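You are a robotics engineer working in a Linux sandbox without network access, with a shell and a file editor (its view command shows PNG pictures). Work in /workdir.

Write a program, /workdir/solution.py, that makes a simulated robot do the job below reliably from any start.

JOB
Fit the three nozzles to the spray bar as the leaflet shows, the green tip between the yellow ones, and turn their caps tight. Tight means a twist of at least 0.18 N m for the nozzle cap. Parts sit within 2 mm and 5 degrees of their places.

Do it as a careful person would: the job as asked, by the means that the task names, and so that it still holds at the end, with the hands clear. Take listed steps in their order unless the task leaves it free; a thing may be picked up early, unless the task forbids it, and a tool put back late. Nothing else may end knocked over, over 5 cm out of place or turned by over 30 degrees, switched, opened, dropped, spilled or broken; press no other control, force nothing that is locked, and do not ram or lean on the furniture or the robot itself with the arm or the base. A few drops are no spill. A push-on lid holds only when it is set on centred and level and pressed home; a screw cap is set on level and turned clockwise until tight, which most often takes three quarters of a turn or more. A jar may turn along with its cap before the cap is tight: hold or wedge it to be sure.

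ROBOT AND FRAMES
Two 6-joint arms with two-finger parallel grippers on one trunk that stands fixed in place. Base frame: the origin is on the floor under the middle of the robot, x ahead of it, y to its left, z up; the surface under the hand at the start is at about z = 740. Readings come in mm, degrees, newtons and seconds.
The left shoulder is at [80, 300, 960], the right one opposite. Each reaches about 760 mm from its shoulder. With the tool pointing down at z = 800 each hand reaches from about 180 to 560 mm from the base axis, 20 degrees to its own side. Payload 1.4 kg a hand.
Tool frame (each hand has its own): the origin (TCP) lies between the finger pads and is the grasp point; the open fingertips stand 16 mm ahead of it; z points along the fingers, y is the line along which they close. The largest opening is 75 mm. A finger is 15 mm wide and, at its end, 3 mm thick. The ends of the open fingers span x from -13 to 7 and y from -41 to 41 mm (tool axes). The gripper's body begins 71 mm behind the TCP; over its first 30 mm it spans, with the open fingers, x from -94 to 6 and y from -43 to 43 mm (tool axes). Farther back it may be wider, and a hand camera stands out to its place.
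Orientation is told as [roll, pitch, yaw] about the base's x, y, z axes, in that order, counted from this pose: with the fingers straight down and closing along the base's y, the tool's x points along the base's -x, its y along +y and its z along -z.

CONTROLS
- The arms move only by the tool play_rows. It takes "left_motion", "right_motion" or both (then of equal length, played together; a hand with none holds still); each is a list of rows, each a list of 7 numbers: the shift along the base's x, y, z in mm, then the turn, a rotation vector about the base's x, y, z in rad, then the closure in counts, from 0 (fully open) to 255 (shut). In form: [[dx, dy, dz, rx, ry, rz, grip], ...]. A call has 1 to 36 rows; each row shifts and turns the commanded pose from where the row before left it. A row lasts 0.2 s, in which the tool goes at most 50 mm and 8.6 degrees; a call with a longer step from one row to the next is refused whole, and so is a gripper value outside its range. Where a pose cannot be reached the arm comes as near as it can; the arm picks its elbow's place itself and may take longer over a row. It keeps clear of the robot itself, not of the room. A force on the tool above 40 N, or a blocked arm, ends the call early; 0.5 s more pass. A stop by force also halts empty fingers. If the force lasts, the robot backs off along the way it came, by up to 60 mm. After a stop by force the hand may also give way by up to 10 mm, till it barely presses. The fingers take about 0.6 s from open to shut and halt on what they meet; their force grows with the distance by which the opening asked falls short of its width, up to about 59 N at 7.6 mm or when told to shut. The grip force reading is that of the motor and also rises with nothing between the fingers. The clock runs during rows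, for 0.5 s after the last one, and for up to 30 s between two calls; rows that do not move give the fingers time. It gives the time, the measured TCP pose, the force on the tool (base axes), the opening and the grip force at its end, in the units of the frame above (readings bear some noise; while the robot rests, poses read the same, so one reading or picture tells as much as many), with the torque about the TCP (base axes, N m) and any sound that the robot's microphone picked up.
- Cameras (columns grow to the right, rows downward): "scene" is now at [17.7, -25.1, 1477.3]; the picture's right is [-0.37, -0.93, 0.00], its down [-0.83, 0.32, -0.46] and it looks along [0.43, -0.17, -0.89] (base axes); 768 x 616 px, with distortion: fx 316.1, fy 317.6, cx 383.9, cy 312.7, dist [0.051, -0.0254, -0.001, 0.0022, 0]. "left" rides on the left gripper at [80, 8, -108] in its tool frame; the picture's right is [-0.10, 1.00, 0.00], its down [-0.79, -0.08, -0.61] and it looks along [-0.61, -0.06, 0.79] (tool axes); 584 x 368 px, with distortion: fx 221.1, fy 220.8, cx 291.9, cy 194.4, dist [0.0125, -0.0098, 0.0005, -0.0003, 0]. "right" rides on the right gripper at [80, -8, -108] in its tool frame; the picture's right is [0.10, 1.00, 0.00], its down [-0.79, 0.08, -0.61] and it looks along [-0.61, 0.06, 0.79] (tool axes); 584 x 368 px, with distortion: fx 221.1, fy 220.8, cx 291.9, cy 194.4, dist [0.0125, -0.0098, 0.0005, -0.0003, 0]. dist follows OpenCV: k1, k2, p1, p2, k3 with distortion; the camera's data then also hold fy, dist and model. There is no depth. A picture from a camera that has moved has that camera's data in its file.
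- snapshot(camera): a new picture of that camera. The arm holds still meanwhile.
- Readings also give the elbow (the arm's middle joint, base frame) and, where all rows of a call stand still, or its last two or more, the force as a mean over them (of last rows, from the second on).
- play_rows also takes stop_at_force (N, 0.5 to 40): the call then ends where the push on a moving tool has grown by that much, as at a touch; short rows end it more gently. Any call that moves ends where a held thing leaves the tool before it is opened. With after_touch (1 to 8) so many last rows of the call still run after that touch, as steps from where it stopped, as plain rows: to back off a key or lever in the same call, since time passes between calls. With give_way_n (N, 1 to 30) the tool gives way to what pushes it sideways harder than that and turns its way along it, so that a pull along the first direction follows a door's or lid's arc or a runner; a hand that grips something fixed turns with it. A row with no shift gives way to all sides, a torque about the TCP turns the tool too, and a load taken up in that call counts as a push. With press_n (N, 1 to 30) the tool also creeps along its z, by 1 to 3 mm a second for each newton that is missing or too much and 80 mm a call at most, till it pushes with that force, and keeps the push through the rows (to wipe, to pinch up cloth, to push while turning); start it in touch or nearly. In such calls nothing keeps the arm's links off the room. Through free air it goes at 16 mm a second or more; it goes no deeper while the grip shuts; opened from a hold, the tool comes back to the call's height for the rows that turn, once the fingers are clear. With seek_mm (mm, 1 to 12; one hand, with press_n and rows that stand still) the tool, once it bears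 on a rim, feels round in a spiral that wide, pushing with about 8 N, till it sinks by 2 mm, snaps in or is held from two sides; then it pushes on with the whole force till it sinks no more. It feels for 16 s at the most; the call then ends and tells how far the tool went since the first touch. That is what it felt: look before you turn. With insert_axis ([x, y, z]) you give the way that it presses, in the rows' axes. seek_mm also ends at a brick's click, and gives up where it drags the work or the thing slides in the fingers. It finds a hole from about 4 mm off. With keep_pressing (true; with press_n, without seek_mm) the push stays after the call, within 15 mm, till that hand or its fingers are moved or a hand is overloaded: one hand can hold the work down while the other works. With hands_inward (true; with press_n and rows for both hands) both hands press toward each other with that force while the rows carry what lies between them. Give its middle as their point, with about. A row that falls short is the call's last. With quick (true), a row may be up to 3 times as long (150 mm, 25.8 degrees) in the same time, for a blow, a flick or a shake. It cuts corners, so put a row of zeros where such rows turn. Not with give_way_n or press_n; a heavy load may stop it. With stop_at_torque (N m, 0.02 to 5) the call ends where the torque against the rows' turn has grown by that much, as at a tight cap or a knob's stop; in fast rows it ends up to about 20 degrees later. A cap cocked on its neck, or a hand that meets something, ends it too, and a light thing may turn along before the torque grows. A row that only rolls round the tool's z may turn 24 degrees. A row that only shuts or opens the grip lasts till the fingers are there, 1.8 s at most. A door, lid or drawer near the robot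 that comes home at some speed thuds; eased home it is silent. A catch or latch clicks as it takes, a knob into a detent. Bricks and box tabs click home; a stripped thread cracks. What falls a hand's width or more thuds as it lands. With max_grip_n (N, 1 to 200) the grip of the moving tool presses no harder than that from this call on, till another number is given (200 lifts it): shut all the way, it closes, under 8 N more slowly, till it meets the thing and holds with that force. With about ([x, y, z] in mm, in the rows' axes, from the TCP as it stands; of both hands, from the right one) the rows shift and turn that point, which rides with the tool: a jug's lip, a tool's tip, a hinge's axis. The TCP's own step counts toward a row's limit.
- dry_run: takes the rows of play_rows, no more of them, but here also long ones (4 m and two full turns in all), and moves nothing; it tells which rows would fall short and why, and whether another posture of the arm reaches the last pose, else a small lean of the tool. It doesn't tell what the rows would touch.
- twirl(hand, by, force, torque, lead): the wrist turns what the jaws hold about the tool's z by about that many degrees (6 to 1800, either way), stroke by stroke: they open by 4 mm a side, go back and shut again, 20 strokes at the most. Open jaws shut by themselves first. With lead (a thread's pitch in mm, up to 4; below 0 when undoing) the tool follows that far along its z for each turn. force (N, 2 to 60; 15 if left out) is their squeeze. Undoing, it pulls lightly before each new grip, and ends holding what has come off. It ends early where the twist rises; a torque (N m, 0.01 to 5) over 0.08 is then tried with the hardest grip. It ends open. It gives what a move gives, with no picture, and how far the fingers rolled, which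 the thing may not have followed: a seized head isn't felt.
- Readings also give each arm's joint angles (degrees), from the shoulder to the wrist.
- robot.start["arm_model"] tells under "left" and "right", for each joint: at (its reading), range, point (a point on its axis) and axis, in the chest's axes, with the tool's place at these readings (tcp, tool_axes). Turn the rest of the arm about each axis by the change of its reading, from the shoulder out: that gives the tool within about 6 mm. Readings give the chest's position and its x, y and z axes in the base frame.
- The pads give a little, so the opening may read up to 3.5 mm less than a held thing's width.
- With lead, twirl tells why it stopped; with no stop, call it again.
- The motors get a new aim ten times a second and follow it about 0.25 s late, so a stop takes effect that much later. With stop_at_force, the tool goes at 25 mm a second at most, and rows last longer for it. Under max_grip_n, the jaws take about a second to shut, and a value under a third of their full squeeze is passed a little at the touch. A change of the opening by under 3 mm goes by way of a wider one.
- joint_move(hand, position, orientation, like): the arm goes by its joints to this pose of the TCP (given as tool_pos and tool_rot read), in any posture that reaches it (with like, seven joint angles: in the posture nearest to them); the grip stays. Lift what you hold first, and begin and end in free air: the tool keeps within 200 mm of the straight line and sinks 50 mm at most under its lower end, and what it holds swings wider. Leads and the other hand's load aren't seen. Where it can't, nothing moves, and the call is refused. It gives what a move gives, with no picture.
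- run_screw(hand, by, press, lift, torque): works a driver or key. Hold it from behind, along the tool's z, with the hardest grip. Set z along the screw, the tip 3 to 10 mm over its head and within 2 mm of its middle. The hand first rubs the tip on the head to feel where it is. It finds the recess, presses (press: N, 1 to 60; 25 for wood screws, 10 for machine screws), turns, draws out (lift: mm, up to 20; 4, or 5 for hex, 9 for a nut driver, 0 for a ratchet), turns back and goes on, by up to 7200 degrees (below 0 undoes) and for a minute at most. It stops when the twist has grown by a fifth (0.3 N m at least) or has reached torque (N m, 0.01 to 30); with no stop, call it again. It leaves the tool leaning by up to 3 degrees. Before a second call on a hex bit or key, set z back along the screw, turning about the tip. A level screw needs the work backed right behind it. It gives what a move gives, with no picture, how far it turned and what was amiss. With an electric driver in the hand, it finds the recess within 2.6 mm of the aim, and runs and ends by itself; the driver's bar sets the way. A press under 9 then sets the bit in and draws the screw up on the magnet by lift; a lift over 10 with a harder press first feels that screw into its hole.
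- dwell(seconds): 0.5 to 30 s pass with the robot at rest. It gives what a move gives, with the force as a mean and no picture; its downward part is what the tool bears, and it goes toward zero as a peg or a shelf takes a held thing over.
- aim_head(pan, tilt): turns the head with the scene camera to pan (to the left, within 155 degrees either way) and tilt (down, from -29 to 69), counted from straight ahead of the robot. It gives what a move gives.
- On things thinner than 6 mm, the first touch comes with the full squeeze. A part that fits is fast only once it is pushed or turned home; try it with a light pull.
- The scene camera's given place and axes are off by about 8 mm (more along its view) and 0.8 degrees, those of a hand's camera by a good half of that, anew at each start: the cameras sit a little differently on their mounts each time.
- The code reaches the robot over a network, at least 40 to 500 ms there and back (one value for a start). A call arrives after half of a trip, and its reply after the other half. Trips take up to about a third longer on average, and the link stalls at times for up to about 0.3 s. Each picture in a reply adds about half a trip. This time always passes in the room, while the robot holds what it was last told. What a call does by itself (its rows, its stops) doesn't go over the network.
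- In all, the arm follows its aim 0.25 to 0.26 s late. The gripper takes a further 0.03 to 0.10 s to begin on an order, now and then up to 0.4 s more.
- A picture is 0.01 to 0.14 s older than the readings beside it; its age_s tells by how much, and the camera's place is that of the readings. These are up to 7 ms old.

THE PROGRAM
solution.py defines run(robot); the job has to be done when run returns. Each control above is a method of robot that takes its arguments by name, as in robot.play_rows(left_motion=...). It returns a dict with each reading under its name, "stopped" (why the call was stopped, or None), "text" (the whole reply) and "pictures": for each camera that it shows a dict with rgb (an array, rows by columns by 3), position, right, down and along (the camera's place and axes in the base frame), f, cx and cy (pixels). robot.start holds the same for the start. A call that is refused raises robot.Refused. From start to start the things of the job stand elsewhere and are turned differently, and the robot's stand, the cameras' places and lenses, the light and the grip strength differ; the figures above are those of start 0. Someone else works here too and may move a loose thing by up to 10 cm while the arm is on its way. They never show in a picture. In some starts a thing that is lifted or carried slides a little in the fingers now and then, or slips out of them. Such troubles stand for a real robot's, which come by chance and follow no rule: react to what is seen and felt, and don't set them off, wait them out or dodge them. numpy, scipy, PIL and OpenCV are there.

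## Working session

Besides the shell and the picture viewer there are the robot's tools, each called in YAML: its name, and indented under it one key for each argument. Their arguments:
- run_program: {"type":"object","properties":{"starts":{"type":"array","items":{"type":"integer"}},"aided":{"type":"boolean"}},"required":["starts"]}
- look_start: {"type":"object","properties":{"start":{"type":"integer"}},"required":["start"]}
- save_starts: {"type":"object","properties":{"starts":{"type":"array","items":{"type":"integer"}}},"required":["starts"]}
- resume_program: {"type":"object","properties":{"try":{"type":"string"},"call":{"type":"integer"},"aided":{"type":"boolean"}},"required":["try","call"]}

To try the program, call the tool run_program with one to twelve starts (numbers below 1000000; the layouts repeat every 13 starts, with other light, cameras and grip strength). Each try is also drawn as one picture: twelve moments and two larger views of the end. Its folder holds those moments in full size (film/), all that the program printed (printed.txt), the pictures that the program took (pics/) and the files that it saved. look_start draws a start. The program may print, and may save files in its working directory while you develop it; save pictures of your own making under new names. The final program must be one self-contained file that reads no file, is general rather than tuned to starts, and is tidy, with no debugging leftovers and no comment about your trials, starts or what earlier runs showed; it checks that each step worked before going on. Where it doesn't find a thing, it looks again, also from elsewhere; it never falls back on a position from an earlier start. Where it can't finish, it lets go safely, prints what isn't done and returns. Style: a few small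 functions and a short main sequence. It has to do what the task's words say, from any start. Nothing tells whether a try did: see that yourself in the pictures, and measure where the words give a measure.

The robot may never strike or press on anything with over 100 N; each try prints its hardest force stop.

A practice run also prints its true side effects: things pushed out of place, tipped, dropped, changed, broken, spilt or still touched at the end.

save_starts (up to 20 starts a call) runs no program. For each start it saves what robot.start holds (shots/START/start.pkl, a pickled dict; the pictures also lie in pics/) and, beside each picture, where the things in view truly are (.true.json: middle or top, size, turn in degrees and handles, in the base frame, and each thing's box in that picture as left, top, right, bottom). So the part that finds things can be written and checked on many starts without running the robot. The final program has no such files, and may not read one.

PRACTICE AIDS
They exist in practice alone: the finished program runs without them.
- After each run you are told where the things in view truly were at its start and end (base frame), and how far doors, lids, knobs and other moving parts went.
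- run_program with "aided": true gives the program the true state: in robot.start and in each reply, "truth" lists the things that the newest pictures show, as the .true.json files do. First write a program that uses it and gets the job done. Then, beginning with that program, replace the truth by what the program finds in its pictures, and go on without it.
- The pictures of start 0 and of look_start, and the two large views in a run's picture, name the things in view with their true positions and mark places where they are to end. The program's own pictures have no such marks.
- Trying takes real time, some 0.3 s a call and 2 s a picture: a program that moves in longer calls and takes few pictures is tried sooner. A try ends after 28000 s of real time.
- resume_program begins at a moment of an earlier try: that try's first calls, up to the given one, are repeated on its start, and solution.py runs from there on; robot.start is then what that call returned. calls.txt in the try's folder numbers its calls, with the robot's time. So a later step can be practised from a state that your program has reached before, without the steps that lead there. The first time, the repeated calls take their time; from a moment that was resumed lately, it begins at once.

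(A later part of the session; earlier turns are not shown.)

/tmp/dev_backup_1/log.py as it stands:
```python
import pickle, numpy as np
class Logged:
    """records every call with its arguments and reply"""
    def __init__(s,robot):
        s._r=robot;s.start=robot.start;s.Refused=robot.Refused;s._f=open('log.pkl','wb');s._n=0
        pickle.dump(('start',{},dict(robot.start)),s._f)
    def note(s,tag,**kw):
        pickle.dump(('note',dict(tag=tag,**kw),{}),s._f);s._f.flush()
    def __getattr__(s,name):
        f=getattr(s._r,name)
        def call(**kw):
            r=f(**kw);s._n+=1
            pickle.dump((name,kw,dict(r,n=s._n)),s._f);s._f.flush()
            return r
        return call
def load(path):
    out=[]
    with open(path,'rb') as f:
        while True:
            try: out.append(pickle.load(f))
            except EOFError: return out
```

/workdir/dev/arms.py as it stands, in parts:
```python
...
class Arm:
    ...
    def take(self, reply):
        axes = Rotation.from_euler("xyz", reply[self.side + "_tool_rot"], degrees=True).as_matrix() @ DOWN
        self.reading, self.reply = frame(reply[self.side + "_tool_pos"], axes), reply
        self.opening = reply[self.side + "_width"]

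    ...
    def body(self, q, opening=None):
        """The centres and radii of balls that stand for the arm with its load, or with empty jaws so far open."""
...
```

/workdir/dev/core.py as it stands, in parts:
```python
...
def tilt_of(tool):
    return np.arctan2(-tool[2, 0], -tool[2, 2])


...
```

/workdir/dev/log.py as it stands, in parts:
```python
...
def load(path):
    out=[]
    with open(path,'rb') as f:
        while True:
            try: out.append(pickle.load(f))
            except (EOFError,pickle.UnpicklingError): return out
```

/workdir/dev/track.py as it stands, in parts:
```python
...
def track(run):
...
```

```bash
cd /workdir; cat dev/exp.py; cat dev/rep.sh; cat dev/ed.py; cat dev/track.py; cat dev/events.py; cat dev/tplan.py; cat dev/tmap.py; cat dev/pics.py
```

```text
# dev harness: checkpoints before each main step
import job,pickle,copyreg,os,time,core
from job import *
from log import Logged
def _kind(name):return {k.name:k for k in KINDS}[name]
copyreg.pickle(Kind,lambda k:(_kind,(k.name,)))
def save(room,tag,args):
    r=room.robot;room.robot=None
    for a in room.arms:a.robot=None
    pickle.dump((room,tag,args),open(f'ck{r._n}_{tag}.pkl','wb'))
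    log(f'== {tag} call {r._n} wall {time.time()-T0:.0f} cpu {time.process_time():.0f}')
    room.robot=r
    for a in room.arms:a.robot=r
T0=time.time()
def hook(name):
    f=getattr(job,name)
    def g(room,*args):save(room,name,args);return f(room,*args)
    setattr(job,name,g)
for n in ('advance','insert','tighten','recover','review'):hook(n)
def restore(robot,run,call):
    import glob
    room,tag,args=pickle.load(open(glob.glob(f'/workdir/runs/{run}/ck{call}_*.pkl')[0],'rb'));room.robot=robot=Logged(robot);robot._n=call
    for a in room.arms:a.robot=robot
    return room,args
def run(robot):job.work(Room(Logged(robot)))
#!/bin/bash
# rep.sh run-dir grep-pattern
grep -v ^sight /workdir/runs/$1/dev.txt | grep -E "$2" | sed -E 's/\.0([],> ])/\1/g; s/ +/ /g; s/nozzle/cap/g; s/, /,/g' | cut -c1-${3:-170}
def sub(f,a,b,n=1):
    f='/workdir/dev/'+f;s=open(f).read();assert s.count(a)==n,(f,a,s.count(a));open(f,'w').write(s.replace(a,b))
def cut(f,a,b,new):
    f='/workdir/dev/'+f;s=open(f).read();assert s.count(a)==1,(a,s.count(a));i=s.index(a);j=s.index(b,i+1) if b else len(s);open(f,'w').write(s[:i]+new+s[j:])
# commanded minus measured pose, call by call
import sys
from job import *
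from log import load
def track(run):
    L=load(f'/workdir/runs/{run}/log.pkl');st=L[0][2];ch={s:Chain(st,s) for s in ('left','right')}
    rd=lambda r,s:frame(r[s+'_tool_pos'],Rotation.from_euler('xyz',r[s+'_tool_rot'],degrees=True).as_matrix()@DOWN)
    cmd={s:rd(st,s) for s in ch}
    for n,k,r in L[1:]:
        if n=='play_rows':
            s='left' if 'left_motion' in k else 'right'
            for row in k[s+'_motion']:cmd[s]=nudged(cmd[s],np.array(row[:6]))
            g=gap(rd(r,s),cmd[s]);q=ch[s].inverse(cmd[s])[0]/DEG
            if r['stopped']:cmd[s]=rd(r,s)
            yield r['n'],s,len(k[s+'_motion']),np.r_[g[:3],g[3:]/DEG],q,ch[s].inverse(rd(r,s))[0]/DEG,r
        if n=='joint_move':
            s=k['hand'];cmd[s]=frame(k['position'],Rotation.from_euler('xyz',k['orientation'],degrees=True).as_matrix()@DOWN);g=gap(rd(r,s),cmd[s])
            yield r['n'],s,0,np.r_[g[:3],g[3:]/DEG],ch[s].inverse(cmd[s])[0]/DEG,ch[s].inverse(rd(r,s))[0]/DEG,r
def extra(r):return ' | '.join(l for l in r['text'].split('\n') if not l.startswith(('left_','right_','time_s','chest','head','left joints','right joints')) and l.strip())
if __name__=='__main__':
    np.set_printoptions(precision=0,suppress=True,linewidth=200)
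    for n,s,m,g,q,qm,r in track(sys.argv[1]):
        if any(int(a)<=n<=int(b) for a,b in zip(sys.argv[2::2],sys.argv[3::2])):print(n,s[0],m,g.round(),q.round(),(qm-q).round(),extra(r)[:230])
# moves of things that the robot did not make, slips, sounds
import sys,numpy as np
from log import load
def events(d):
    L=load(d+'/log.pkl');pos={};out=[];W={'left':75,'right':75};P={}
    for n,k,r in L:
        if n=='note':continue
        for s in W:
            if s+'_width' in r:W[s]=r[s+'_width'];P[s]=np.array(r[s+'_tool_pos'])
        tx=r.get('text','')
        for l in tx.split('\n'):
            if l.startswith(('sound','heard','microphone')) or 'thud' in l or 'crack' in l:out.append(f"{r.get('n')}:{l[:60]}")
        if r.get('stopped') and 'torque grew' not in r['stopped']:out.append(f"{r['n']}:STOP {r['stopped'][:110]}")
        T=r.get('truth') or []
        for name in {t['name'] for t in T}:
            now=[(np.array(t['centre']),t['tilt']) for t in T if t['name']==name];old=pos.setdefault(name,[])
            free=list(range(len(old)));new=[]
            for c,t in now:
                j=[j for j in free if np.linalg.norm(old[j][0]-c)<6]
                if j:free.remove(j[0]);old[j[0]]=(c,t,old[j[0]][2],old[j[0]][3])
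                else:new.append((c,t))
            for c,t in new:
                held=min(np.linalg.norm(c-p) for p in P.values())<42
                limit={'blue strainer':3,'yellow nozzle tip':2,'nozzle cap':3}.get(name,1)
                if len(old)<limit and not held:old.append((c,t,False,0));continue
                if not free:continue
                j=min(free,key=lambda j:np.linalg.norm(old[j][0]-c)-300*old[j][2]);free.remove(j)
                seated=abs(c[0]-540)<3 and c[2]>800
                if not held and not seated and not (old[j][2] and np.linalg.norm(c-old[j][0])<12):
                    e=f"{r.get('n')}:{name.replace('nozzle ','')[:6]} {'fell' if old[j][2] else 'moved'} {old[j][0].astype(int).tolist()}>{c.astype(int).tolist()} t{t}"
                    out.append(e.replace(', ',','))
                old[j]=(c,t,held,0)
            for j,o in enumerate(old):
                if j not in free:old[j]=(o[0],o[1],min(np.linalg.norm(o[0]-p) for p in P.values())<42,0)
    return out
if __name__=='__main__':
    for d in sys.argv[1:]:print(d[-11:],'; '.join(events(d))[:900])
# offline: plans for every layout, from the true places
from job import *
import core,job,pickle,json,glob,time,sys
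from log import load
core.LOGFILE=sys.stdout
KN={'blue strainer':STRAINER,'yellow nozzle tip':YELLOW,'green nozzle tip':GREEN,'nozzle cap':CAP}
job.log=lambda *a:None
def world(st):
    L=load(f'../runs/007_start{st}/log.pkl') if st<25 else None
    r=[r for n,k,r in L if n=='snapshot' and k['camera']=='scene'][0]
    class R:
        start=L[0][2]
        def aim_head(**k):pass
        def snapshot(**k):return r
    room=Room(R);room.park=lambda *a:None;room.survey()
    room.bar=frame((540,round(room.bar[1,3]/50)*50,SOCKET_TOP));room.survey();room.parts=[]
    for a in room.arms:a.reading=a.home()
    for t in r['truth']:
        if t['name'] in KN:
            k=KN[t['name']];Rm=rot(t['yaw']*DEG*Z)@rot(t['tilt']*DEG*Y)
            room.parts.append(Part(k,frame(np.array(t['centre'])-k.height/2*Rm[:,2],Rm)))
    return room
if __name__=='__main__':
  for st in map(int,sys.argv[1:]):
    room=world(st);out=[];t0=time.time()
    for step in STEPS:
        for n in range(12):
            empty=[k for k in range(3) if step[k] not in room.fitted[k]]
            if not empty:break
            kind=step[empty[0]];part,index=list(zip(sorted([p for p in room.parts if p.kind is kind],key=lambda p:-p.centre[1]),[k for k in empty if step[k] is kind]))[0]
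            try:
                viewpoints(room,part.centre)
                arm,yaw,tilt,fitter=plan(room,part,index)
                G=grasp_poses(part,yaw,tilt);c=room.rate(arm,G[None],opening=kind.opening,without=part.centre)[1][0]
                arm.load=Part(kind,inv(G)@squared(part,yaw).pose);arm.opening=2*kind.radius;room.parts.remove(part);txt=f"{kind.name[:2]}{arm.side[0].upper()}{yaw/DEG:.0f}/{tilt/DEG:.0f}"+(f"c{c:.0f}" if c<6 else '')
                if fitter:
                    spot,R,cost=placings(room,arm,fitter,arm.load.pose[None,:3,2],kind);k=cost.argmin()
                    P=frame(spot[k]-R[k]@PAD,R[k])@arm.load.pose;lean=np.arccos(min(P[2,2],1))
                    if lean<kind.steady:P=frame(P[:3,3])
                    room.parts.append(Part(kind,P).on_level(TABLE));txt+=f">({spot[k][0]:.0f},{spot[k][1]:.0f},{lean/DEG:.0f})"
                else:
                    room.travel=lambda *a,**k:None;room.other(arm).jaws=lambda *a:None;rec=[];job.log=lambda *a:rec.append(a)
                    y=take_stations(room,arm,index);room.fitted[index].append(kind);txt+=f"={index}:{rec[-1][1]:.1f}";job.log=lambda *a:None
                arm.load=None;out.append(txt)
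            except Trouble as e:out.append(f'!!{e}');room.fitted[index].append(kind);room.arms[0].load=room.arms[1].load=None
    print(st%13,int(room.bar[1,3]),' '.join(out),'|',[(a.side[0],round(t/DEG),round(s/DEG)) for a,t,f,s in (widest_sweep(room,k) for k in range(3))],round(time.time()-t0))
from tplan import *
def lean(R,yaw,l):
    return rot(l[...,None]*np.stack([np.cos(yaw),np.sin(yaw),0*yaw],-1))@R
st=int(sys.argv[1]);room=world(st);room.parts=[];print(room.bar[:3,3],room.leaflet[:3,3])
by=room.bar[1,3];room.holder=None
for opening in (34,0):
  print('opening',opening)
  for x in range(490,700,10):
    row=''
    for y in np.arange(260,-261,-13):
        part=Part(STRAINER,frame((x,by+y,760),rot(84*DEG*Y)));part=Part(STRAINER,shifted(part.pose,np.array([x,by+y,760])-part.centre)).on_level(TABLE)
        if distance(room.solids(),part.centre[None])[0]<6:row+='#';continue
        best=-99
        yaw,tilt=grid(YAWS[8:41],TILTS[5:])
        for arm in room.arms:
            poses=shifted(grasp_poses(part,yaw,tilt),np.array([0,25])[:,None,None]*Z)
            o=room.other(arm)
            best=max(best,room.rate(arm,poses,opening=opening)[1].min(0).max())
        row+='.' if best>4 else 'o' if best>1 else '-' if best>-3 else 'X'
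    print(x,row)
# pics.py run call call ... -> z.png
import sys
from crops import *
S={r['n']:r['pictures'][k['camera']]['rgb'] for n,k,r in load(f'/workdir/runs/{sys.argv[1]}/log.pkl') if n=='snapshot'}
ims=[]
for c in map(int,sys.argv[2:]):
    n=max(n for n in S if n<=c);im=Image.fromarray(S[n]);ImageDraw.Draw(im).text((2,2),str(n),fill='yellow');ims.append(im)
sheet(ims,2)
```

```bash
cd /workdir; ls runs | tail -20; ls runs/019_start47 | head -30; grep -n "TROUBLE\|plan\|inspect" runs/019_start49/dev.txt | cut -c1-220 | head -90
```

```text
017_start14
017_start17
018_start28
018_start29
018_start30
018_start31
018_start37
018_start38
019_start17
019_start38
019_start39
019_start40
019_start41
019_start44
019_start45
019_start46
019_start47
019_start48
019_start49
019_start50
calls.txt
ck114_recover.pkl
ck119_advance.pkl
ck139_recover.pkl
ck144_advance.pkl
ck163_insert.pkl
ck195_advance.pkl
ck222_recover.pkl
ck227_advance.pkl
ck254_recover.pkl
ck259_advance.pkl
ck282_recover.pkl
ck287_advance.pkl
ck310_recover.pkl
ck315_advance.pkl
ck342_recover.pkl
ck347_advance.pkl
ck374_recover.pkl
ck379_advance.pkl
ck402_recover.pkl
ck407_advance.pkl
ck434_insert.pkl
ck440_recover.pkl
ck446_review.pkl
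ck455_advance.pkl
ck478_recover.pkl
ck483_advance.pkl
ck48_advance.pkl
ck510_recover.pkl
ck515_advance.pkl
19:inspect blue strainer 0.98 [440.33 234.89 752.01] [0. 0. 1.] <blue s [437.0, 244.0, 753.0] t0 y50.0>
20:plan blue strainer [440.33 234.89 752.01] -> 0 1.19 left -7.5 40.0 True
47:inspect blue strainer 1.01 [505.35 116.96 750.77] [-0.01  0.    1.  ] <blue s [501.0, 130.0, 753.0] t0 y17.0>
48:plan blue strainer [505.35 116.96 750.77] -> 1 1.7 left -22.5 45.0 True
75:inspect blue strainer 1.03 [470.17  58.34 752.34] [-0.01  0.01  1.  ] <blue s [468.0, 72.0, 753.0] t0 y12.0>
76:plan blue strainer [470.17  58.34 752.34] -> 2 1.22 right 37.5 40.0 True
104:inspect yellow tip 0.98 [499.   348.76 757.23] [-0.01 -0.02  1.  ] <yellow [493.0, 358.0, 757.0] t0 y-92.0>
105:plan yellow tip [499.   348.76 757.23] -> 0 1.22 left 7.5 40.0 True
131:TROUBLE the yellow tip does not sit in its socket
137:inspect yellow tip 0.97 [543.63  96.34 831.28] [0.04 0.02 1.  ] <yellow [540.0, 110.0, 829.0] t0 y-121.0>
138:plan yellow tip [543.63  96.34 831.28] -> 0 1.26 left -22.5 35.0 True
152:TROUBLE the left arm did not get there: it fell short
154:TROUBLE the left arm did not get there: stopped in row 5 (left hand): the held thing left the tool; the commanded pose is now the measured one
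157:TROUBLE the left arm did not get there: it fell short
160:inspect green tip 0.8 [525.77 455.41 746.39] [-0.15  0.98 -0.15] <green  [519.0, 463.0, 747.0] t102 y-36.0>
161:plan green tip [525.77 455.41 746.39] -> 1 8.58 left 106.25 -25.0 False
175:inspect yellow tip 0.97 [377.34 160.25 750.11] [0.05 0.01 1.  ] <yellow [375.0, 170.0, 749.0] t0 y60.0>
176:plan yellow tip [377.34 160.25 750.11] -> 0 1.18 left -22.5 40.0 True
201:TROUBLE the left arm did not get there: it fell short
206:TROUBLE the yellow tip is no longer where it was
209:inspect green tip 0.91 [422.08 -99.37 749.75] [0.03 0.03 1.  ] <green  [425.0, -88.0, 749.0] t0 y-54.0>
210:plan green tip [422.08 -99.37 749.75] -> 1 1.26 left -45.0 35.0 True
235:TROUBLE the green tip does not sit in its socket
243:TROUBLE the yellow tip is no longer where it was
246:TROUBLE the yellow tip is no longer where it was
249:inspect yellow tip 0.96 [428.05 101.45 748.26] [ 0.04 -0.01  1.  ] <yellow [425.0, 112.0, 749.0] t0 y53.0>
250:plan yellow tip [428.05 101.45 748.26] -> 2 1.26 right 45.0 35.0 True
301:TROUBLE the yellow tip does not go in
307:inspect yellow tip 0.92 [441.43 -94.91 748.95] [0.01 0.01 1.  ] <yellow [444.0, -84.0, 749.0] t0 y37.0>
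308:plan yellow tip [441.43 -94.91 748.95] -> 2 1.29 right 37.5 40.0 True
337:TROUBLE the yellow tip is no longer where it was
340:TROUBLE the yellow tip is no longer where it was
343:TROUBLE the yellow tip is no longer where it was
346:TROUBLE the yellow tip is no longer where it was
349:TROUBLE the yellow tip is no longer where it was
352:TROUBLE the yellow tip is no longer where it was
355:TROUBLE the yellow tip is no longer where it was
358:TROUBLE the yellow tip is no longer where it was
361:TROUBLE the yellow tip is no longer where it was
364:TROUBLE the yellow tip is no longer where it was
```

```bash
cd /workdir; sed -n '104,245p' runs/019_start49/dev.txt | sed -E 's/\.0([],> ])/\1/g; s/ +/ /g; s/, /,/g' | cut -c1-200
```

```text
inspect yellow tip 0.98 [499. 348.76 757.23] [-0.01 -0.02 1. ] <yellow [493,358,757] t0 y-92>
plan yellow tip [499. 348.76 757.23] -> 0 1.22 left 7.5 40 True
 cover yel 0.6 0.84
 seen 0.84 [497.29 348.68 757.87]
 pick 15 [ -3.29 1.53 -25.56] [0. 0. 0.]
 cover yel 0.58 0.75
 seen 0.75 [498.04 350.25 756.3 ]
 pick 0 [ -0.41 4.07 -14.65] [ 1.27 -1.8 -1.44]
 cover yel 0.53 0.84
 seen 0.84 [499.63 350.59 755.16]
 pick 0 [ 1.33 0.89 -0.21] [ 1.59 -2.35 -2.13]
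 width 11.3 [ 3.79 0.66 13.38] <yellow [493,358,758] t0 y-92>
== insert call 185 wall 496 cpu 45
stations 1.71 -22.5 [553.98 -10.74 888.04]
 bar 0.8 71.01 [-0.71 0.68 1.05]
 bar 0.94 238.5 [-0.41 0.89 -2.37]
 load 0.88 65 [ 0.58 -2.41 28.96] [-0.26 2.09] moved [ 0.71 -0.55 -1.59] <blue s [541,110,806] t0 y33> <yellow [541,108,862] t0 y-121>
 cover yel 0.73 0.88
 miss [ 1.66 -1.96 -1.72] <blue s [541,110,806] t0 y33> <yellow [540,107,838] t2 y-121>
 bar 0.94 229.76 [ 0.88 2.02 -1.57]
 load 0.75 54 [ 0.36 -2.89 4.91] [-0.78 0.32] moved [-0.17 0.21 0.01] <blue s [541,110,806] t0 y33> <yellow [540,107,838] t2 y-121>
 cover yel 0.79 0.75
 miss [ 0.79 -1.07 -0.34] <blue s [541,110,806] t0 y33> <yellow [541,109,840] t2 y-121>
 miss [-0.69 0.16 0.08] <blue s [541,110,806] t0 y33> <yellow [539,110,841] t2 y-121>
 down [ 0.54 -0.34 4.2 ] <blue s [541,110,806] t0 y33> <yellow [540,109,830] t2 y-121>
 bar 0.91 232.29 [ 0.07 0.22 -0.84]
 seat fit 0.81 87 [ 0.93 -0.42 -1.98] [-0.22 -0.64]
TROUBLE the yellow tip does not sit in its socket
== recover call 206 wall 549 cpu 47
== review call 212 wall 560 cpu 47
 bar 0.86 227.88 [-1.07 1.35 -0.91]
 bar 0.85 114.48 [-2.44 0.8 -0.19]
 seat fit 0.93 101 [ 0.59 -0.25 -1.59] [ 1.32 -0.29]
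inspect yellow tip 0.97 [543.63 96.34 831.28] [0.04 0.02 1. ] <yellow [540,110,829] t0 y-121>
plan yellow tip [543.63 96.34 831.28] -> 0 1.26 left -22.5 35 True
 cover yel 0.61 0.8
 seen 0.8 [543.95 99.22 830.81]
 pick 15 [ -2.64 5.44 -26. ] [0. 0. 0.]
 cover yel 0.59 0.83
 seen 0.83 [544.72 98.8 829.3 ]
 pick 0 [ -1.94 2.04 -15.1 ] [ 1.34 -2.29 -1.06]
 cover yel 0.56 0.79
 seen 0.79 [545.12 97.99 827.76]
 pick 0 [-0.36 -0.15 -1.83] [ 1.93 -2.89 -0.83]
 cover yel 0.55 0.72
 seen 0.72 [545.36 98.18 827.69]
 pick 0 [-0.06 -0.81 -0.1 ] [ 2.39 -2.2 -0.82]
 width 23.8 [ 2.52 -0.09 11.39] <yellow [540,110,829] t0 y-121>
TROUBLE the left arm did not get there: it fell short
== recover call 236 wall 629 cpu 53
TROUBLE the left arm did not get there: stopped in row 5 (left hand): the held thing left the tool; the commanded pose is now the measured one
== recover call 242 wall 643 cpu 54
== advance call 246 wall 648 cpu 54
TROUBLE the left arm did not get there: it fell short
== recover call 254 wall 668 cpu 56
== advance call 258 wall 674 cpu 56
inspect green tip 0.8 [525.77 455.41 746.39] [-0.15 0.98 -0.15] <green [519,463,747] t102 y-36>
plan green tip [525.77 455.41 746.39] -> 1 8.58 left 106.25 -25 False
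 cover gre 0.61 0.82
 seen 0.82 [524.16 455.38 747.09]
 pick 15 [ 1.03 1.27 -29.31] [0. 0. 0.]
 cover gre 0.65 0.78
 seen 0.78 [523.87 454.04 747.45]
 pick 0 [ -0.68 -1.51 -14. ] [-1.45 -0.84 -0.46]
 cover gre 0.67 0.79
 seen 0.79 [524.46 453.72 747.22]
 pick 0 [ 0.06 -0.88 -0.56] [-1.62 -1.3 -0.2 ]
 width 15.6 [ 1.56 -0.18 8.99] <green [519,464,747] t102 y-36>
 set down 2.35 [ 425. -100. 751.] 50 5 [ 1.26 -3.48 1.81]
 stands <green [425,-88,749] t0 y-54>
== advance call 282 wall 750 cpu 62
inspect yellow tip 0.97 [377.34 160.25 750.11] [0.05 0.01 1. ] <yellow [375,170,749] t0 y60>
plan yellow tip [377.34 160.25 750.11] -> 0 1.18 left -22.5 40 True
 cover yel 0.63 0.85
 seen 0.85 [374.93 161.29 751.38]
 pick 15 [ -3.19 -0.01 -27.79] [0. 0. 0.]
 cover yel 0.62 0.84
 seen 0.84 [376.23 161.81 749.01]
 pick 0 [ 1.94 2.06 -16.06] [-0.96 -0.46 -0.99]
 cover yel 0.6 0.8
 seen 0.8 [376.44 161.55 748.18]
 pick 0 [-0.61 -0.13 -1.05] [-0.36 -0.73 -0.82]
 width 11.3 [ 5.01 -0.67 11.92] <yellow [375,171,750] t0 y60>
== insert call 301 wall 812 cpu 66
stations 1.71 -22.5 [553.98 -10.74 888.04]
 bar 0.78 70.76 [-1.08 -0.82 1.5 ]
 bar 0.93 241.46 [-0.35 2.16 -2.23]
 load 0.89 64 [-0.49 -4.09 29.11] [1.95 0.01] moved [ 2.58 -1.25 -1.57] <yellow [540,110,829] t0 y-121> <yellow [539,106,863] t1 y60> <yellow [540,106,863] t1 y60>
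 cover yel 0.71 0.89
 miss [ 3.59 -3.17 7.88] <yellow [541,110,829] t1 y-121> <yellow [542,107,849] t3 y60>
 bar 0.91 231.36 [ 0.94 2.13 -2.07]
 load 0.83 58 [ 3.12 -3.22 15.52] [-1.94 0.86] moved [ 0.16 -0.03 0.61] <yellow [541,110,829] t0 y-121> <yellow [542,107,849] t3 y60> <yellow [542,107,848] t3 y60>
 cover yel 0.79 0.83
 miss [ 2.04 -1.16 7.93] <yellow [541,110,829] t2 y-122> <yellow [542,109,848] t3 y60>
 miss [ 1.42 -0.95 7.46] <yellow [541,110,829] t3 y-122> <yellow [541,109,848] t4 y60>
 miss [ 1.62 -0.95 7.67] <yellow [541,110,829] t3 y-123> <yellow [541,109,848] t4 y60>
 miss [0.26 0.67 7.26] <yellow [541,109,829] t2 y-124> <yellow [540,111,848] t4 y60>
TROUBLE the left arm did not get there: it fell short
== recover call 322 wall 877 cpu 67
 set down 0.71 [425. 100. 751.] 40 5 [ 1.27 -0.4 -1.47]
 stands <yellow [425,112,749] t0 y53>
== advance call 333 wall 912 cpu 69
TROUBLE the yellow tip is no longer where it was
== recover call 341 wall 936 cpu 71
== advance call 345 wall 942 cpu 71
inspect green tip 0.91 [422.08 -99.37 749.75] [0.03 0.03 1. ] <green [425,-88,749] t0 y-54>
plan green tip [422.08 -99.37 749.75] -> 1 1.26 left -45 35 True
 cover gre 0.59 0.8
 seen 0.8 [420.66 -99.89 755.07]
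 pick 15 [ 1.68 -1.3 -24.65] [0. 0. 0.]
 cover gre 0.58 0.8
 seen 0.8 [421.77 -97.91 753.84]
 pick 0 [ -1.62 2.36 -16.68] [ 0.44 -0.62 0.34]
 cover gre 0.54 0.42
 seen 0.42 [421.68 -98.14 753.29]
 pick 0 [1.98 1. 0.97] [-1.22 -0.27 -0.8 ]
 width 11.3 [ 1.88 0.72 12.47] <green [424,-88,750] t1 y-54>
== insert call 365 wall 1008 cpu 75
stations 1.91 -30 [ 536.99 -121.18 888.04]
 bar 0.86 128 [-2.34 0.08 0.79]
 bar 0.88 181.38 [ 0.86 1.55 -0.01]
 load 0.82 55 [ 0.53 -4.61 31.2 ] [-0.82 0.99] moved [ 3.1 -2.03 -2. ] <green [540,-5,865] t1 y-39> <blue s [540,0,806] t0 y2>
 cover gre 0.67 0.82
 miss [-0.88 -1.46 -0.41] <green [538,-1,840] t1 y-39> <blue s [540,0,806] t0 y2>
 bar 0.87 189 [0.76 0.81 0.13]
 load 0.66 42 [-0.95 -0.71 7.11] [-0.47 -0.09] moved [-0.01 -0.02 0.72] <green [538,-1,840] t1 y-39> <blue s [540,0,806] t0 y2>
 cover gre 0.72 0.66
 miss [-0.07 -0.35 0.94] <green [539,-1,841] t1 y-39> <blue s [540,0,806] t0 y2>
 down [ 1.07 -0.84 4.9 ] <green [540,-1,829] t1 y-39> <blue s [540,0,806] t0 y2>
 bar 0.89 187.88 [ 0.4 -0.42 1.16]
 seat fit 0.71 77.94 [ 1.37 -1.1 -1.96] [-0.06 -1.18]
TROUBLE the green tip does not sit in its socket
== recover call 384 wall 1062 cpu 77
== review call 390 wall 1072 cpu 77
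 bar 0.94 260.5 [-0.31 1.5 0. ]
 bar 0.9 71.32 [ 0.66 -0.76 -0.52]
 seat fit 0.76 84.27 [ 0.81 -0.53 -2.2 ] [0.43 0.56]
review green tip 1 2 <green [540,-1,829] t0 y-39>
== advance call 399 wall 1099 cpu 79
TROUBLE the yellow tip is no longer where it was
== recover call 407 wall 1124 cpu 81
== advance call 411 wall 1130 cpu 81
```

```bash
cd /workdir; cat > dev/seatstat.py <<'E'
import sys,re,glob,numpy as np
for d in sys.argv[1:]:
    L=open(d+'/dev.txt').read().split('\n');out=[];kind=''
    for i,l in enumerate(L):
        if l.startswith('plan'):kind=l.split()[1][:3]
        if l.startswith('tighten') or l.startswith('== tighten'):kind='T'
        if 'seat fit' in l:
            v=re.findall(r'-?\d+\.?\d*',l)
            out.append(f"{kind}:{v[2]},{v[3]},{v[4]}")
    print(d[-11:],' '.join(o for o in out if not o.startswith('T')))
E
python3 dev/seatstat.py runs/019_* runs/018_*; cd dev; python3 pics.py 019_start49 205 206; cat crops.py; cat log.py
```

```text
019_start17 yel:1.19,0.55,-2.6 gre:1.3,-0.76,-2.47 yel:0.33,0.46,-2.31 cap:0.71,-0.02,-4.93 cap:0.34,0.11,-6.06 cap:-0.01,0.02,-5.67
019_start38 yel:1.25,-0.67,-2.11 gre:1.,-1.57,-3.03 yel:0.49,0.28,-3.33 cap:1.5,0.48,-5.14 cap:0.59,0.25,-5.59 cap:0.08,0.22,-5.32
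019_start39 yel:0.63,-0.56,-2.4 gre:1.09,0.25,-5.3 yel:0.99,0.2,-3.79 cap:0.75,0.28,-5.54 cap:-0.02,-0.02,-5.84 cap:1.,-0.16,-5.41
019_start40 yel:1.16,-0.7,-2.29 gre:1.71,-0.89,-3.15 yel:0.39,0.11,-2.52 cap:0.45,-0.55,-4.81 cap:0.43,-0.1,-5.25 cap:-0.33,-0.1,-4.66
019_start41 yel:1.38,-0.52,-2.43 gre:0.01,-0.02,-3.4 yel:0.19,-0.18,-3.09 cap:1.63,0.71,-5.47 cap:0.74,0.21,-5.4 cap:0.17,0.01,-5.74
019_start44 yel:-0.84,0.58,-4.88 gre:1.34,-1.04,-2.32 yel:-0.39,-0.75,-3.12 cap:-0.34,-0.07,-6.02 cap:0.81,0.22,-5.33 cap:-0.09,-0.12,-5.36
019_start45 yel:0.87,-0.62,-2.46 gre:1.04,-1.22,-3.25 yel:0.28,0.32,-3.22 cap:0.74,-0.53,-5.65 cap:0.94,0.3,-5.76 cap:-0.08,0.24,-5.37
019_start46 yel:0.6,-0.36,-2.39 gre:0.96,-0.86,-2.84 yel:0.46,-0.36,-3.18 cap:0.94,0.31,-5.35 cap:0.61,0.24,-5.09 cap:0.06,0.41,-5.77
019_start47 
019_start48 yel:1.1,-0.19,-2.36 gre:1.01,-0.61,-2.44 yel:1.13,-0.63,-2.99 cap:0.86,0.71,-5.89 cap:1.48,0.79,-5.83 cap:0.29,0.33,-5.72
019_start49 yel:0.93,-0.42,-1.98 yel:0.59,-0.25,-1.59 gre:1.37,-1.1,-1.96 gre:0.81,-0.53,-2.2 yel:-0.47,-0.17,-3.73
019_start50 yel:0.27,-0.22,-2.67 gre:0.35,-0.02,-2.58 yel:1.14,-0.45,-2.09 cap:-0.56,-0.21,-5.43 cap:1.05,0.58,-5.6 cap:0.95,0.66,-5.45
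018_start28 yel:0.23,-0.19,-2.61 gre:0.43,-0.02,-2.97 yel:0.21,0.09,-3.12 cap:-0.25,-0.23,-4.72 cap:-0.25,-0.13,-5. cap:0.16,0.08,-5.6
018_start29 yel:0.55,-0.,-2.89 gre:0.75,0.23,-3.31 yel:0.44,0.,-3.07 cap:-0.12,0.04,-4.82 cap:0.59,0.11,-5.44 cap:0.56,0.45,-5.48
018_start30 yel:0.32,0.3,-2.74 gre:0.42,-0.1,-3.31 yel:0.29,0.,-2.99 cap:-0.31,-0.49,-4.55 cap:-0.33,-0.19,-4.83 cap:0.82,0.09,-5.41
018_start31 yel:0.31,0.33,-3.08 gre:0.5,0.05,-3.31 yel:0.46,0.2,-2.97 cap:0.03,-0.01,-5.11 cap:0.08,0.42,-4.76
018_start37 yel:-0.02,-0.02,-2.75 gre:0.63,-0.1,-3.48 yel:-0.03,-0.08,-3.47 cap:0.2,0.01,-4.93 cap:-0.24,-0.12,-5.31 cap:0.23,0.42,-5.9
018_start38 yel:0.42,-0.37,-3.07 yel:0.52,-0.1,-3.22
# crops of the pictures taken in calls a..b around each thing whose name matches
import sys,numpy as np
from PIL import Image,ImageDraw
from log import load
def crops(run,calls,name,near=None,size=36,zoom=5):
    out=[]
    for n,k,r in load(f'/workdir/runs/{run}/log.pkl'):
        if n=='snapshot' and r['n'] in calls and k['camera']!='scene':
            p=r['pictures'][k['camera']]
            import cv2
            from core import View
            import core
            v=View(p)
            from core import KINDS
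            v.table=np.median(v.colours()[60:160,200:390],(0,1))
            kind=[q for q in KINDS if name in q.name][0]
            b=[q.mean(0) for q in v.blobs(kind) if len(q)>30]
            if not b:continue
            u,w=min(b,key=lambda c:np.hypot(*(c-(292,130))))
            im=Image.fromarray(p['rgb']).crop((int(u-size),int(w-size),int(u+size),int(w+size))).rotate(180).resize((2*size*zoom,)*2,Image.BICUBIC)
            ImageDraw.Draw(im).text((2,2),str(r['n']),fill='yellow');out.append(im)
    return out
def sheet(ims,cols=6):
    w,h=ims[0].size;W=Image.new('RGB',(w*min(cols,len(ims)),h*((len(ims)+cols-1)//cols)))
    for k,i in enumerate(ims):W.paste(i,(k%cols*w,k//cols*h))
    W.save('/workdir/z.png')
import time,pickle, numpy as np
class Logged:
    """records every call with its arguments and reply"""
    def __init__(s,robot):
        s._r=robot;s.start=robot.start;s.Refused=robot.Refused;s._f=open('log.pkl','wb');s._n=0;s._two=[];s._truth=[]
        pickle.dump(('start',{},dict(robot.start)),s._f)
    def note(s,tag,**kw):
        pickle.dump(('note',dict(tag=tag,**kw),{}),s._f);s._f.flush()
    def __getattr__(s,name):
        f=getattr(s._r,name)
        def call(**kw):
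            r=f(**kw);s._n+=1;r['wall']=time.time()
            if name=='snapshot':s._two=(s._two+[r.get('truth') or []])[-2:];s._truth=list({str(t['centre']):t for T in s._two for t in T}.values())
            elif r.get('truth'):s._truth=r['truth'];s._two=[]
            pickle.dump((name,kw,dict(r,n=s._n)),s._f);s._f.flush()
            return r
        return call
def load(path):
    out=[]
    with open(path,'rb') as f:
        while True:
            try: out.append(pickle.load(f))
            except (EOFError,pickle.UnpicklingError): return out
```

```bash
cd /workdir/dev; sed -n '45,75p' ../runs/019_start47/dev.txt | sed -E 's/\.0([],> ])/\1/g; s/ +/ /g; s/, /,/g' | cut -c1-200; python3 track.py 019_start47 95 114 | cut -c1-260; python3 pics.py 019_start47 100 103 106 109
```

```text
 seat reach [8.19]
 seated <blue s [540,-40,806] t0 y-9>
== advance call 88 wall 239 cpu 19
inspect blue strainer 0.92 [515.32 -77.78 753.64] [-0.02 -0. 1. ] <blue s [511,-74,753] t0 y28>
plan blue strainer [515.32 -77.78 753.64] -> 1 5.68 right 22.5 55 True
 cover blu 0.51 0.87
 seen 0.87 [515.69 -76.62 755.13]
 pick 15 [ 1.32 2.45 -28.5 ] [0. 0. 0.]
 cover blu 0.45 0.62
 seen 0.62 [514.98 -76.38 754.95]
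 pick 0 [ -0.39 1.5 -18.48] [ 0.15 -0.74 2.47]
 cover blu 0.45 0.61
 seen 0.61 [515.64 -78.57 753.62]
 pick 0 [ -2.46 -0.33 -18.75] [ 2.22 -1.49 5.47]
 cover blu 0.39 0.54
 seen 0.54 [515.61 -78.6 753.57]
 pick 0 [ 0.66 0.28 -14.03] [ 1.79 -1.89 8. ]
 cover blu 0.37 0.49
 seen 0.49 [515.85 -78.57 753.39]
 pick 0 [ 2.47 -0.14 -10.7 ] [ 0.22 -2.48 8. ]
TROUBLE the right arm did not get there: stopped in row 4 (right hand): the force on the tool passed its limit at 40 N (the readings are from after the stop); the commanded pose is now the measured on
== recover call 114 wall 313 cpu 32
== advance call 119 wall 320 cpu 32
inspect blue strainer 0.9 [515.07 -77.2 752.62] [-0. -0.01 1. ] <blue s [511,-74,753] t0 y28>
plan blue strainer [515.07 -77.2 752.62] -> 1 6.13 right 22.5 55 True
 cover blu 0.53 0.96
 seen 0.96 [515.76 -77.13 754.27]
 pick 15 [ -0.55 0.49 -30.37] [0. 0. 0.]
 cover blu 0.4 0.6
 seen 0.6 [515.45 -76.66 754.45]
 pick 0 [ 0.95 0.26 -16.26] [-0.85 -0.11 1.08]
96 r 12 [-1. -0. -1.  0. -0.  0.] [ 18.  38.  81.  31. -34. -39.] [-0. -0.  1. -1. -0. -0.] 
98 r 2 [-1. -0. -0.  0. -0.  0.] [ 18.  38.  81.  31. -34. -39.] [-0. -0.  0. -0. -0. -0.] 
99 r 10 [ 2. -0.  7.  0. -1.  0.] [ 28.  34. 105. -14.   4.   7.] [-0. -1. -0.  0. -0. -0.] 
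101 r 2 [-2.  0.  3.  0. -0. -0.] [ 26.  36. 105. -15.  -0.   4.] [ 0. -1.  0.  0.  0.  0.] 
102 r 5 [ 1. -2.  8. -0. -1.  0.] [ 28.  40. 105. -19.   4.   8.] [-0. -1.  0.  0. -0. -1.] 
104 r 4 [-3. -1. -8.  0.  0.  0.] [ 26.  35. 105. -15.  -4.   2.] [-0.  1.  1. -2. -0.  0.] 
105 r 9 [ 3. -3. 24. -1. -2. -1.] [ 28.  43. 105. -22.   5.   8.] [ 0. -4.  1.  1.  2. -1.] 
107 r 4 [-4. -1. -9. -0.  0. -1.] [ 25.  35. 106. -16.  -4.   2.] [ 0.  1.  1. -1.  1.  0.] 
108 r 8 [ 2. -3. 23. -1. -2. -1.] [ 28.  44. 106. -23.   4.   8.] [ 0. -4.  1.  1.  2. -1.] 
110 r 4 [ -5.  -2. -10.  -0.   0.   0.] [ 26.  36. 106. -16.  -4.   2.] [ 0.  1.  1. -2. -0.  0.] 
111 r 9 [-0. -4. 22. -1. -2. -1.] [ 28.  44. 105. -24.   5.   8.] [ 0. -4.  2.  2.  2. -1.] 
113 r 4 [ -5.  -3. -10.  -0.   0.  -0.] [ 25.  36. 105. -16.  -4.   2.] [ 0.  1.  1. -2.  0.  0.] 
114 r 8 [-3. -6. 29. -0.  0.  6.] [ 28.  44. 105. -23.   4.   8.] [-2. -6.  1.  5. -7. -5.] stops so far: 1, the hardest at 40 N | stopped in row 4 (right hand): the force on the tool passed its limit at 40 N (the readings are from after the stop); the command
```

View /workdir/z.png

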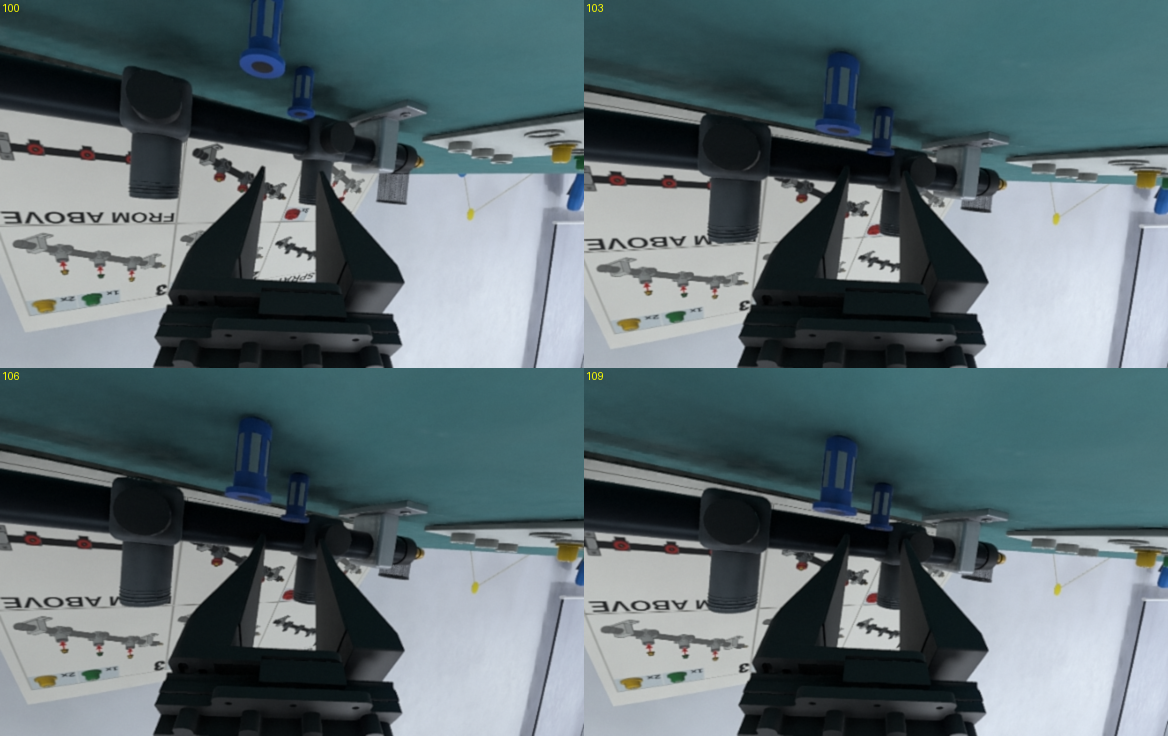

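```bash
cd /workdir/dev; ls ../runs/019_start47/film; cat > t9.py <<'E'
from job import *
from log import load
import pickle,sys,exp
run='019_start47'
room,_,_=pickle.load(open(f'/workdir/runs/{run}/ck119_advance.pkl','rb'))
L=load(f'/workdir/runs/{run}/log.pkl')
np.set_printoptions(precision=1,suppress=True,linewidth=200)
from track import track
for n,s,m,g,q,qm,r in track(run):
    arm=room.arms[s=='right'];arm.take(r)
    if g[2]>14 and m>3 and n<700:
        T=arm.tool;cam=(T@arm.mount)[:3,3]
        P,R=arm.body(arm.q);k=np.argmin(P[:,2]-R)
        print(n,s,'lag',g[2].round(),'tcp',T[:3,3],'tilt',round(tilt_of(T)/DEG,1),'cam',cam,'low',(P[k,2]-R[k]-740).round(1),R[k],np.array(r[s+'_contact_force']),np.array(r[s+'_moment'])*10)
print(room.arms[1].mount[:3,3],room.arms[0].mount[:3,3])
E
python3 t9.py | head -40
```

```text
00_0s.png
01_49s.png
02_133s.png
03_209s.png
04_309s.png
05_445s.png
06_640s.png
07_769s.png
08_881s.png
09_992s.png
10_1276s.png
11_1459s.png
105 right lag 24.0 tcp [512.8 -79.4 788.9] tilt 56.7 cam [ 391.1 -135.8  782.3] low 25.1 18.0 [-15.4  -5.7  17.8] [-3.6 -1.2 -2.9]
108 right lag 23.0 tcp [510.1 -81.2 784.1] tilt 56.5 cam [ 388.4 -137.8  778. ] low 20.9 18.0 [-16.9  -6.9  18.1] [-3.4 -2.8 -3. ]
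111 right lag 22.0 tcp [508.5 -81.4 780.6] tilt 56.0 cam [ 386.7 -138.   775.7] low 18.6 18.0 [-19.9  -7.   20.2] [-3.1 -3.2 -3.7]
114 right lag 29.0 tcp [508.3 -82.3 787.5] tilt 54.7 cam [ 393.6 -152.2  785.3] low 28.7 18.0 [-0.8 -0.2  1.6] [-0.6  0.   0. ]
135 right lag 22.0 tcp [511.4 -78.5 787.6] tilt 55.7 cam [ 390.3 -136.6  783.4] low 26.5 18.0 [-14.8  -7.   18. ] [-1.4 -0.5 -0.3]
138 right lag 28.0 tcp [514.  -80.3 790.2] tilt 56.7 cam [ 392.5 -137.1  783.7] low 26.5 18.0 [-19.8  -6.3  20.6] [-4.7 -1.2 -4.3]
212 right lag 26.0 tcp [514.3 -79.4 790.9] tilt 56.5 cam [ 392.5 -135.9  784.9] low 27.7 18.0 [-15.1  -5.5  18.3] [-4.2 -0.9 -3.5]
215 right lag 23.0 tcp [510.2 -80.3 784.4] tilt 56.3 cam [ 388.6 -137.1  778.9] low 21.8 18.0 [-19.8  -8.4  18.9] [-3.7 -2.  -2.7]
218 right lag 25.0 tcp [510.  -81.5 783.3] tilt 56.1 cam [ 388.  -137.5  778.3] low 21.2 18.0 [-19.6  -6.9  21.9] [-3.6 -3.5 -4.2]
221 right lag 28.0 tcp [512.  -79.6 786.5] tilt 56.7 cam [ 390.6 -137.   780. ] low 22.8 18.0 [-21.5  -7.7  23.1] [-4.3 -2.1 -3.7]
243 right lag 26.0 tcp [514.  -78.8 790.5] tilt 56.4 cam [ 392.2 -135.3  784.6] low 27.4 18.0 [-16.   -6.3  18.7] [-4.2 -1.  -3.2]
246 right lag 26.0 tcp [512.1 -79.9 787.3] tilt 56.6 cam [ 390.5 -136.6  780.9] low 23.8 18.0 [-18.9  -6.8  19.6] [-4.3 -1.7 -2.9]
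249 right lag 25.0 tcp [510.3 -80.7 783.7] tilt 56.3 cam [ 388.8 -137.7  778.1] low 21.0 18.0 [-21.1  -8.5  21.8] [-3.3 -2.9 -4.2]
252 right lag 26.0 tcp [510.4 -80.9 784.4] tilt 56.5 cam [ 388.7 -137.5  778.4] low 21.2 18.0 [-17.9  -6.6  20. ] [-3.3 -2.7 -3.4]
275 right lag 24.0 tcp [512.1 -78.5 788.7] tilt 56.3 cam [ 391.1 -136.6  782.9] low 25.9 18.0 [-15.6  -6.8  17.6] [-2.  -1.2 -0.6]
278 right lag 24.0 tcp [510.3 -81.1 784.5] tilt 56.4 cam [ 388.8 -138.2  778.6] low 21.5 18.0 [-17.6  -6.8  16.8] [-4.  -3.4 -3. ]
303 right lag 24.0 tcp [512.2 -80.1 788.4] tilt 56.5 cam [ 390.6 -136.8  782.2] low 25.1 18.0 [-13.7  -6.2  16.7] [-3.7 -1.1 -2.5]
306 right lag 25.0 tcp [511.1 -80.3 785.9] tilt 56.5 cam [ 389.6 -137.2  779.8] low 22.6 18.0 [-16.   -5.8  17.4] [-3.2 -2.1 -3.7]
331 right lag 26.0 tcp [513.2 -79.9 789.9] tilt 56.5 cam [ 391.7 -137.1  783.9] low 26.8 18.0 [-16.2  -6.1  16.9] [-3.3 -1.  -2.9]
334 right lag 27.0 tcp [512.4 -79.7 787.6] tilt 56.5 cam [ 390.9 -136.8  781.5] low 24.3 18.0 [-16.9  -6.4  21.1] [-4.1 -1.5 -2.7]
337 right lag 25.0 tcp [509.3 -81.3 783. ] tilt 56.2 cam [ 387.8 -138.4  777.6] low 20.6 18.0 [-20.2  -7.8  19.8] [-3.8 -3.6 -4.1]
340 right lag 28.0 tcp [511.5 -81.5 786. ] tilt 56.5 cam [ 389.9 -138.3  780. ] low 22.8 18.0 [-19.5  -6.3  21.5] [-4.7 -2.5 -3.7]
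363 right lag 27.0 tcp [514.8 -79.5 792.3] tilt 56.9 cam [ 392.9 -135.6  785.1] low 27.9 18.0 [-18.   -6.5  18.3] [-4.4 -0.6 -2.6]
366 right lag 24.0 tcp [510.7 -80.3 785.3] tilt 56.7 cam [ 389.2 -137.2  778.9] low 21.7 18.0 [-17.4  -5.   18.6] [-3.4 -2.1 -3.6]
369 right lag 24.0 tcp [509.  -81.1 782.3] tilt 56.0 cam [ 387.  -137.2  777.3] low 20.3 18.0 [-18.4  -6.2  18.5] [-3.2 -2.9 -3.5]
372 right lag 24.0 tcp [509.4 -82.  782.6] tilt 55.8 cam [ 387.5 -138.3  778.2] low 21.2 18.0 [-19.8  -7.1  20.8] [-3.8 -3.6 -4.2]
395 right lag 26.0 tcp [514.4 -79.5 790.8] tilt 56.5 cam [ 392.6 -136.   784.8] low 27.6 18.0 [-17.2  -6.5  19.6] [-5.  -0.7 -4.1]
398 right lag 26.0 tcp [511.2 -80.2 785.8] tilt 56.1 cam [ 389.3 -136.5  780.6] low 23.5 18.0 [-18.5  -5.6  18.2] [-4.  -2.1 -3.4]
401 right lag 28.0 tcp [511.7 -80.2 786.2] tilt 56.5 cam [ 390.  -136.7  780.2] low 23.0 18.0 [-19.7  -7.   21.7] [-4.5 -2.5 -4.5]
423 right lag 28.0 tcp [515.4 -79.6 792.5] tilt 56.6 cam [ 393.8 -136.5  786.1] low 28.9 18.0 [-16.8  -6.7  19.7] [-4.6 -0.4 -3.9]
426 right lag 27.0 tcp [512.6 -80.6 788. ] tilt 56.7 cam [ 390.6 -136.5  781.4] low 24.3 18.0 [-16.6  -6.1  18.5] [-3.9 -1.8 -4. ]
429 right lag 24.0 tcp [509.  -81.2 782.9] tilt 56.4 cam [ 387.2 -137.6  777.1] low 20.0 18.0 [-16.9  -6.5  17.6] [-3.2 -3.4 -2.8]
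432 right lag 22.0 tcp [508.7 -81.4 780.3] tilt 55.5 cam [ 386.7 -137.5  776.4] low 19.5 18.0 [-19.2  -8.   20.2] [-3.5 -3.3 -3.9]
471 right lag 23.0 tcp [512.2 -79.6 787.9] tilt 56.1 cam [ 391.2 -137.8  782.6] low 25.7 18.0 [-16.3  -6.   19.2] [-3.5 -1.3 -3.2]
474 right lag 25.0 tcp [511.2 -81.  785.5] tilt 56.4 cam [ 389.9 -138.5  779.6] low 22.5 18.0 [-20.2  -6.5  21.1] [-4.3 -2.3 -4. ]
477 right lag 30.0 tcp [512.5 -79.5 788. ] tilt 57.2 cam [ 391.6 -137.5  780.3] low 23.1 18.0 [-21.1  -7.6  23.3] [-5.1 -2.  -4.5]
499 right lag 26.0 tcp [515.9 -79.2 793.2] tilt 56.3 cam [ 394.  -135.5  787.6] low 30.5 18.0 [-17.   -7.2  20.3] [-4.5 -0.2 -3.4]
502 right lag 26.0 tcp [513.2 -80.4 788.9] tilt 56.3 cam [ 391.7 -137.5  783.3] low 26.3 18.0 [-17.8  -7.4  19.3] [-3.9 -1.3 -3.7]
505 right lag 27.0 tcp [512.  -81.  787.2] tilt 56.6 cam [ 390.8 -138.5  780.8] low 23.7 18.0 [-18.6  -6.9  20.4] [-4.1 -1.8 -3.9]
508 right lag 26.0 tcp [510.4 -82.2 784.1] tilt 56.7 cam [ 388.3 -138.   777.6] low 20.4 18.0 [-20.   -6.7  21.6] [-4.1 -3.  -4. ]
```

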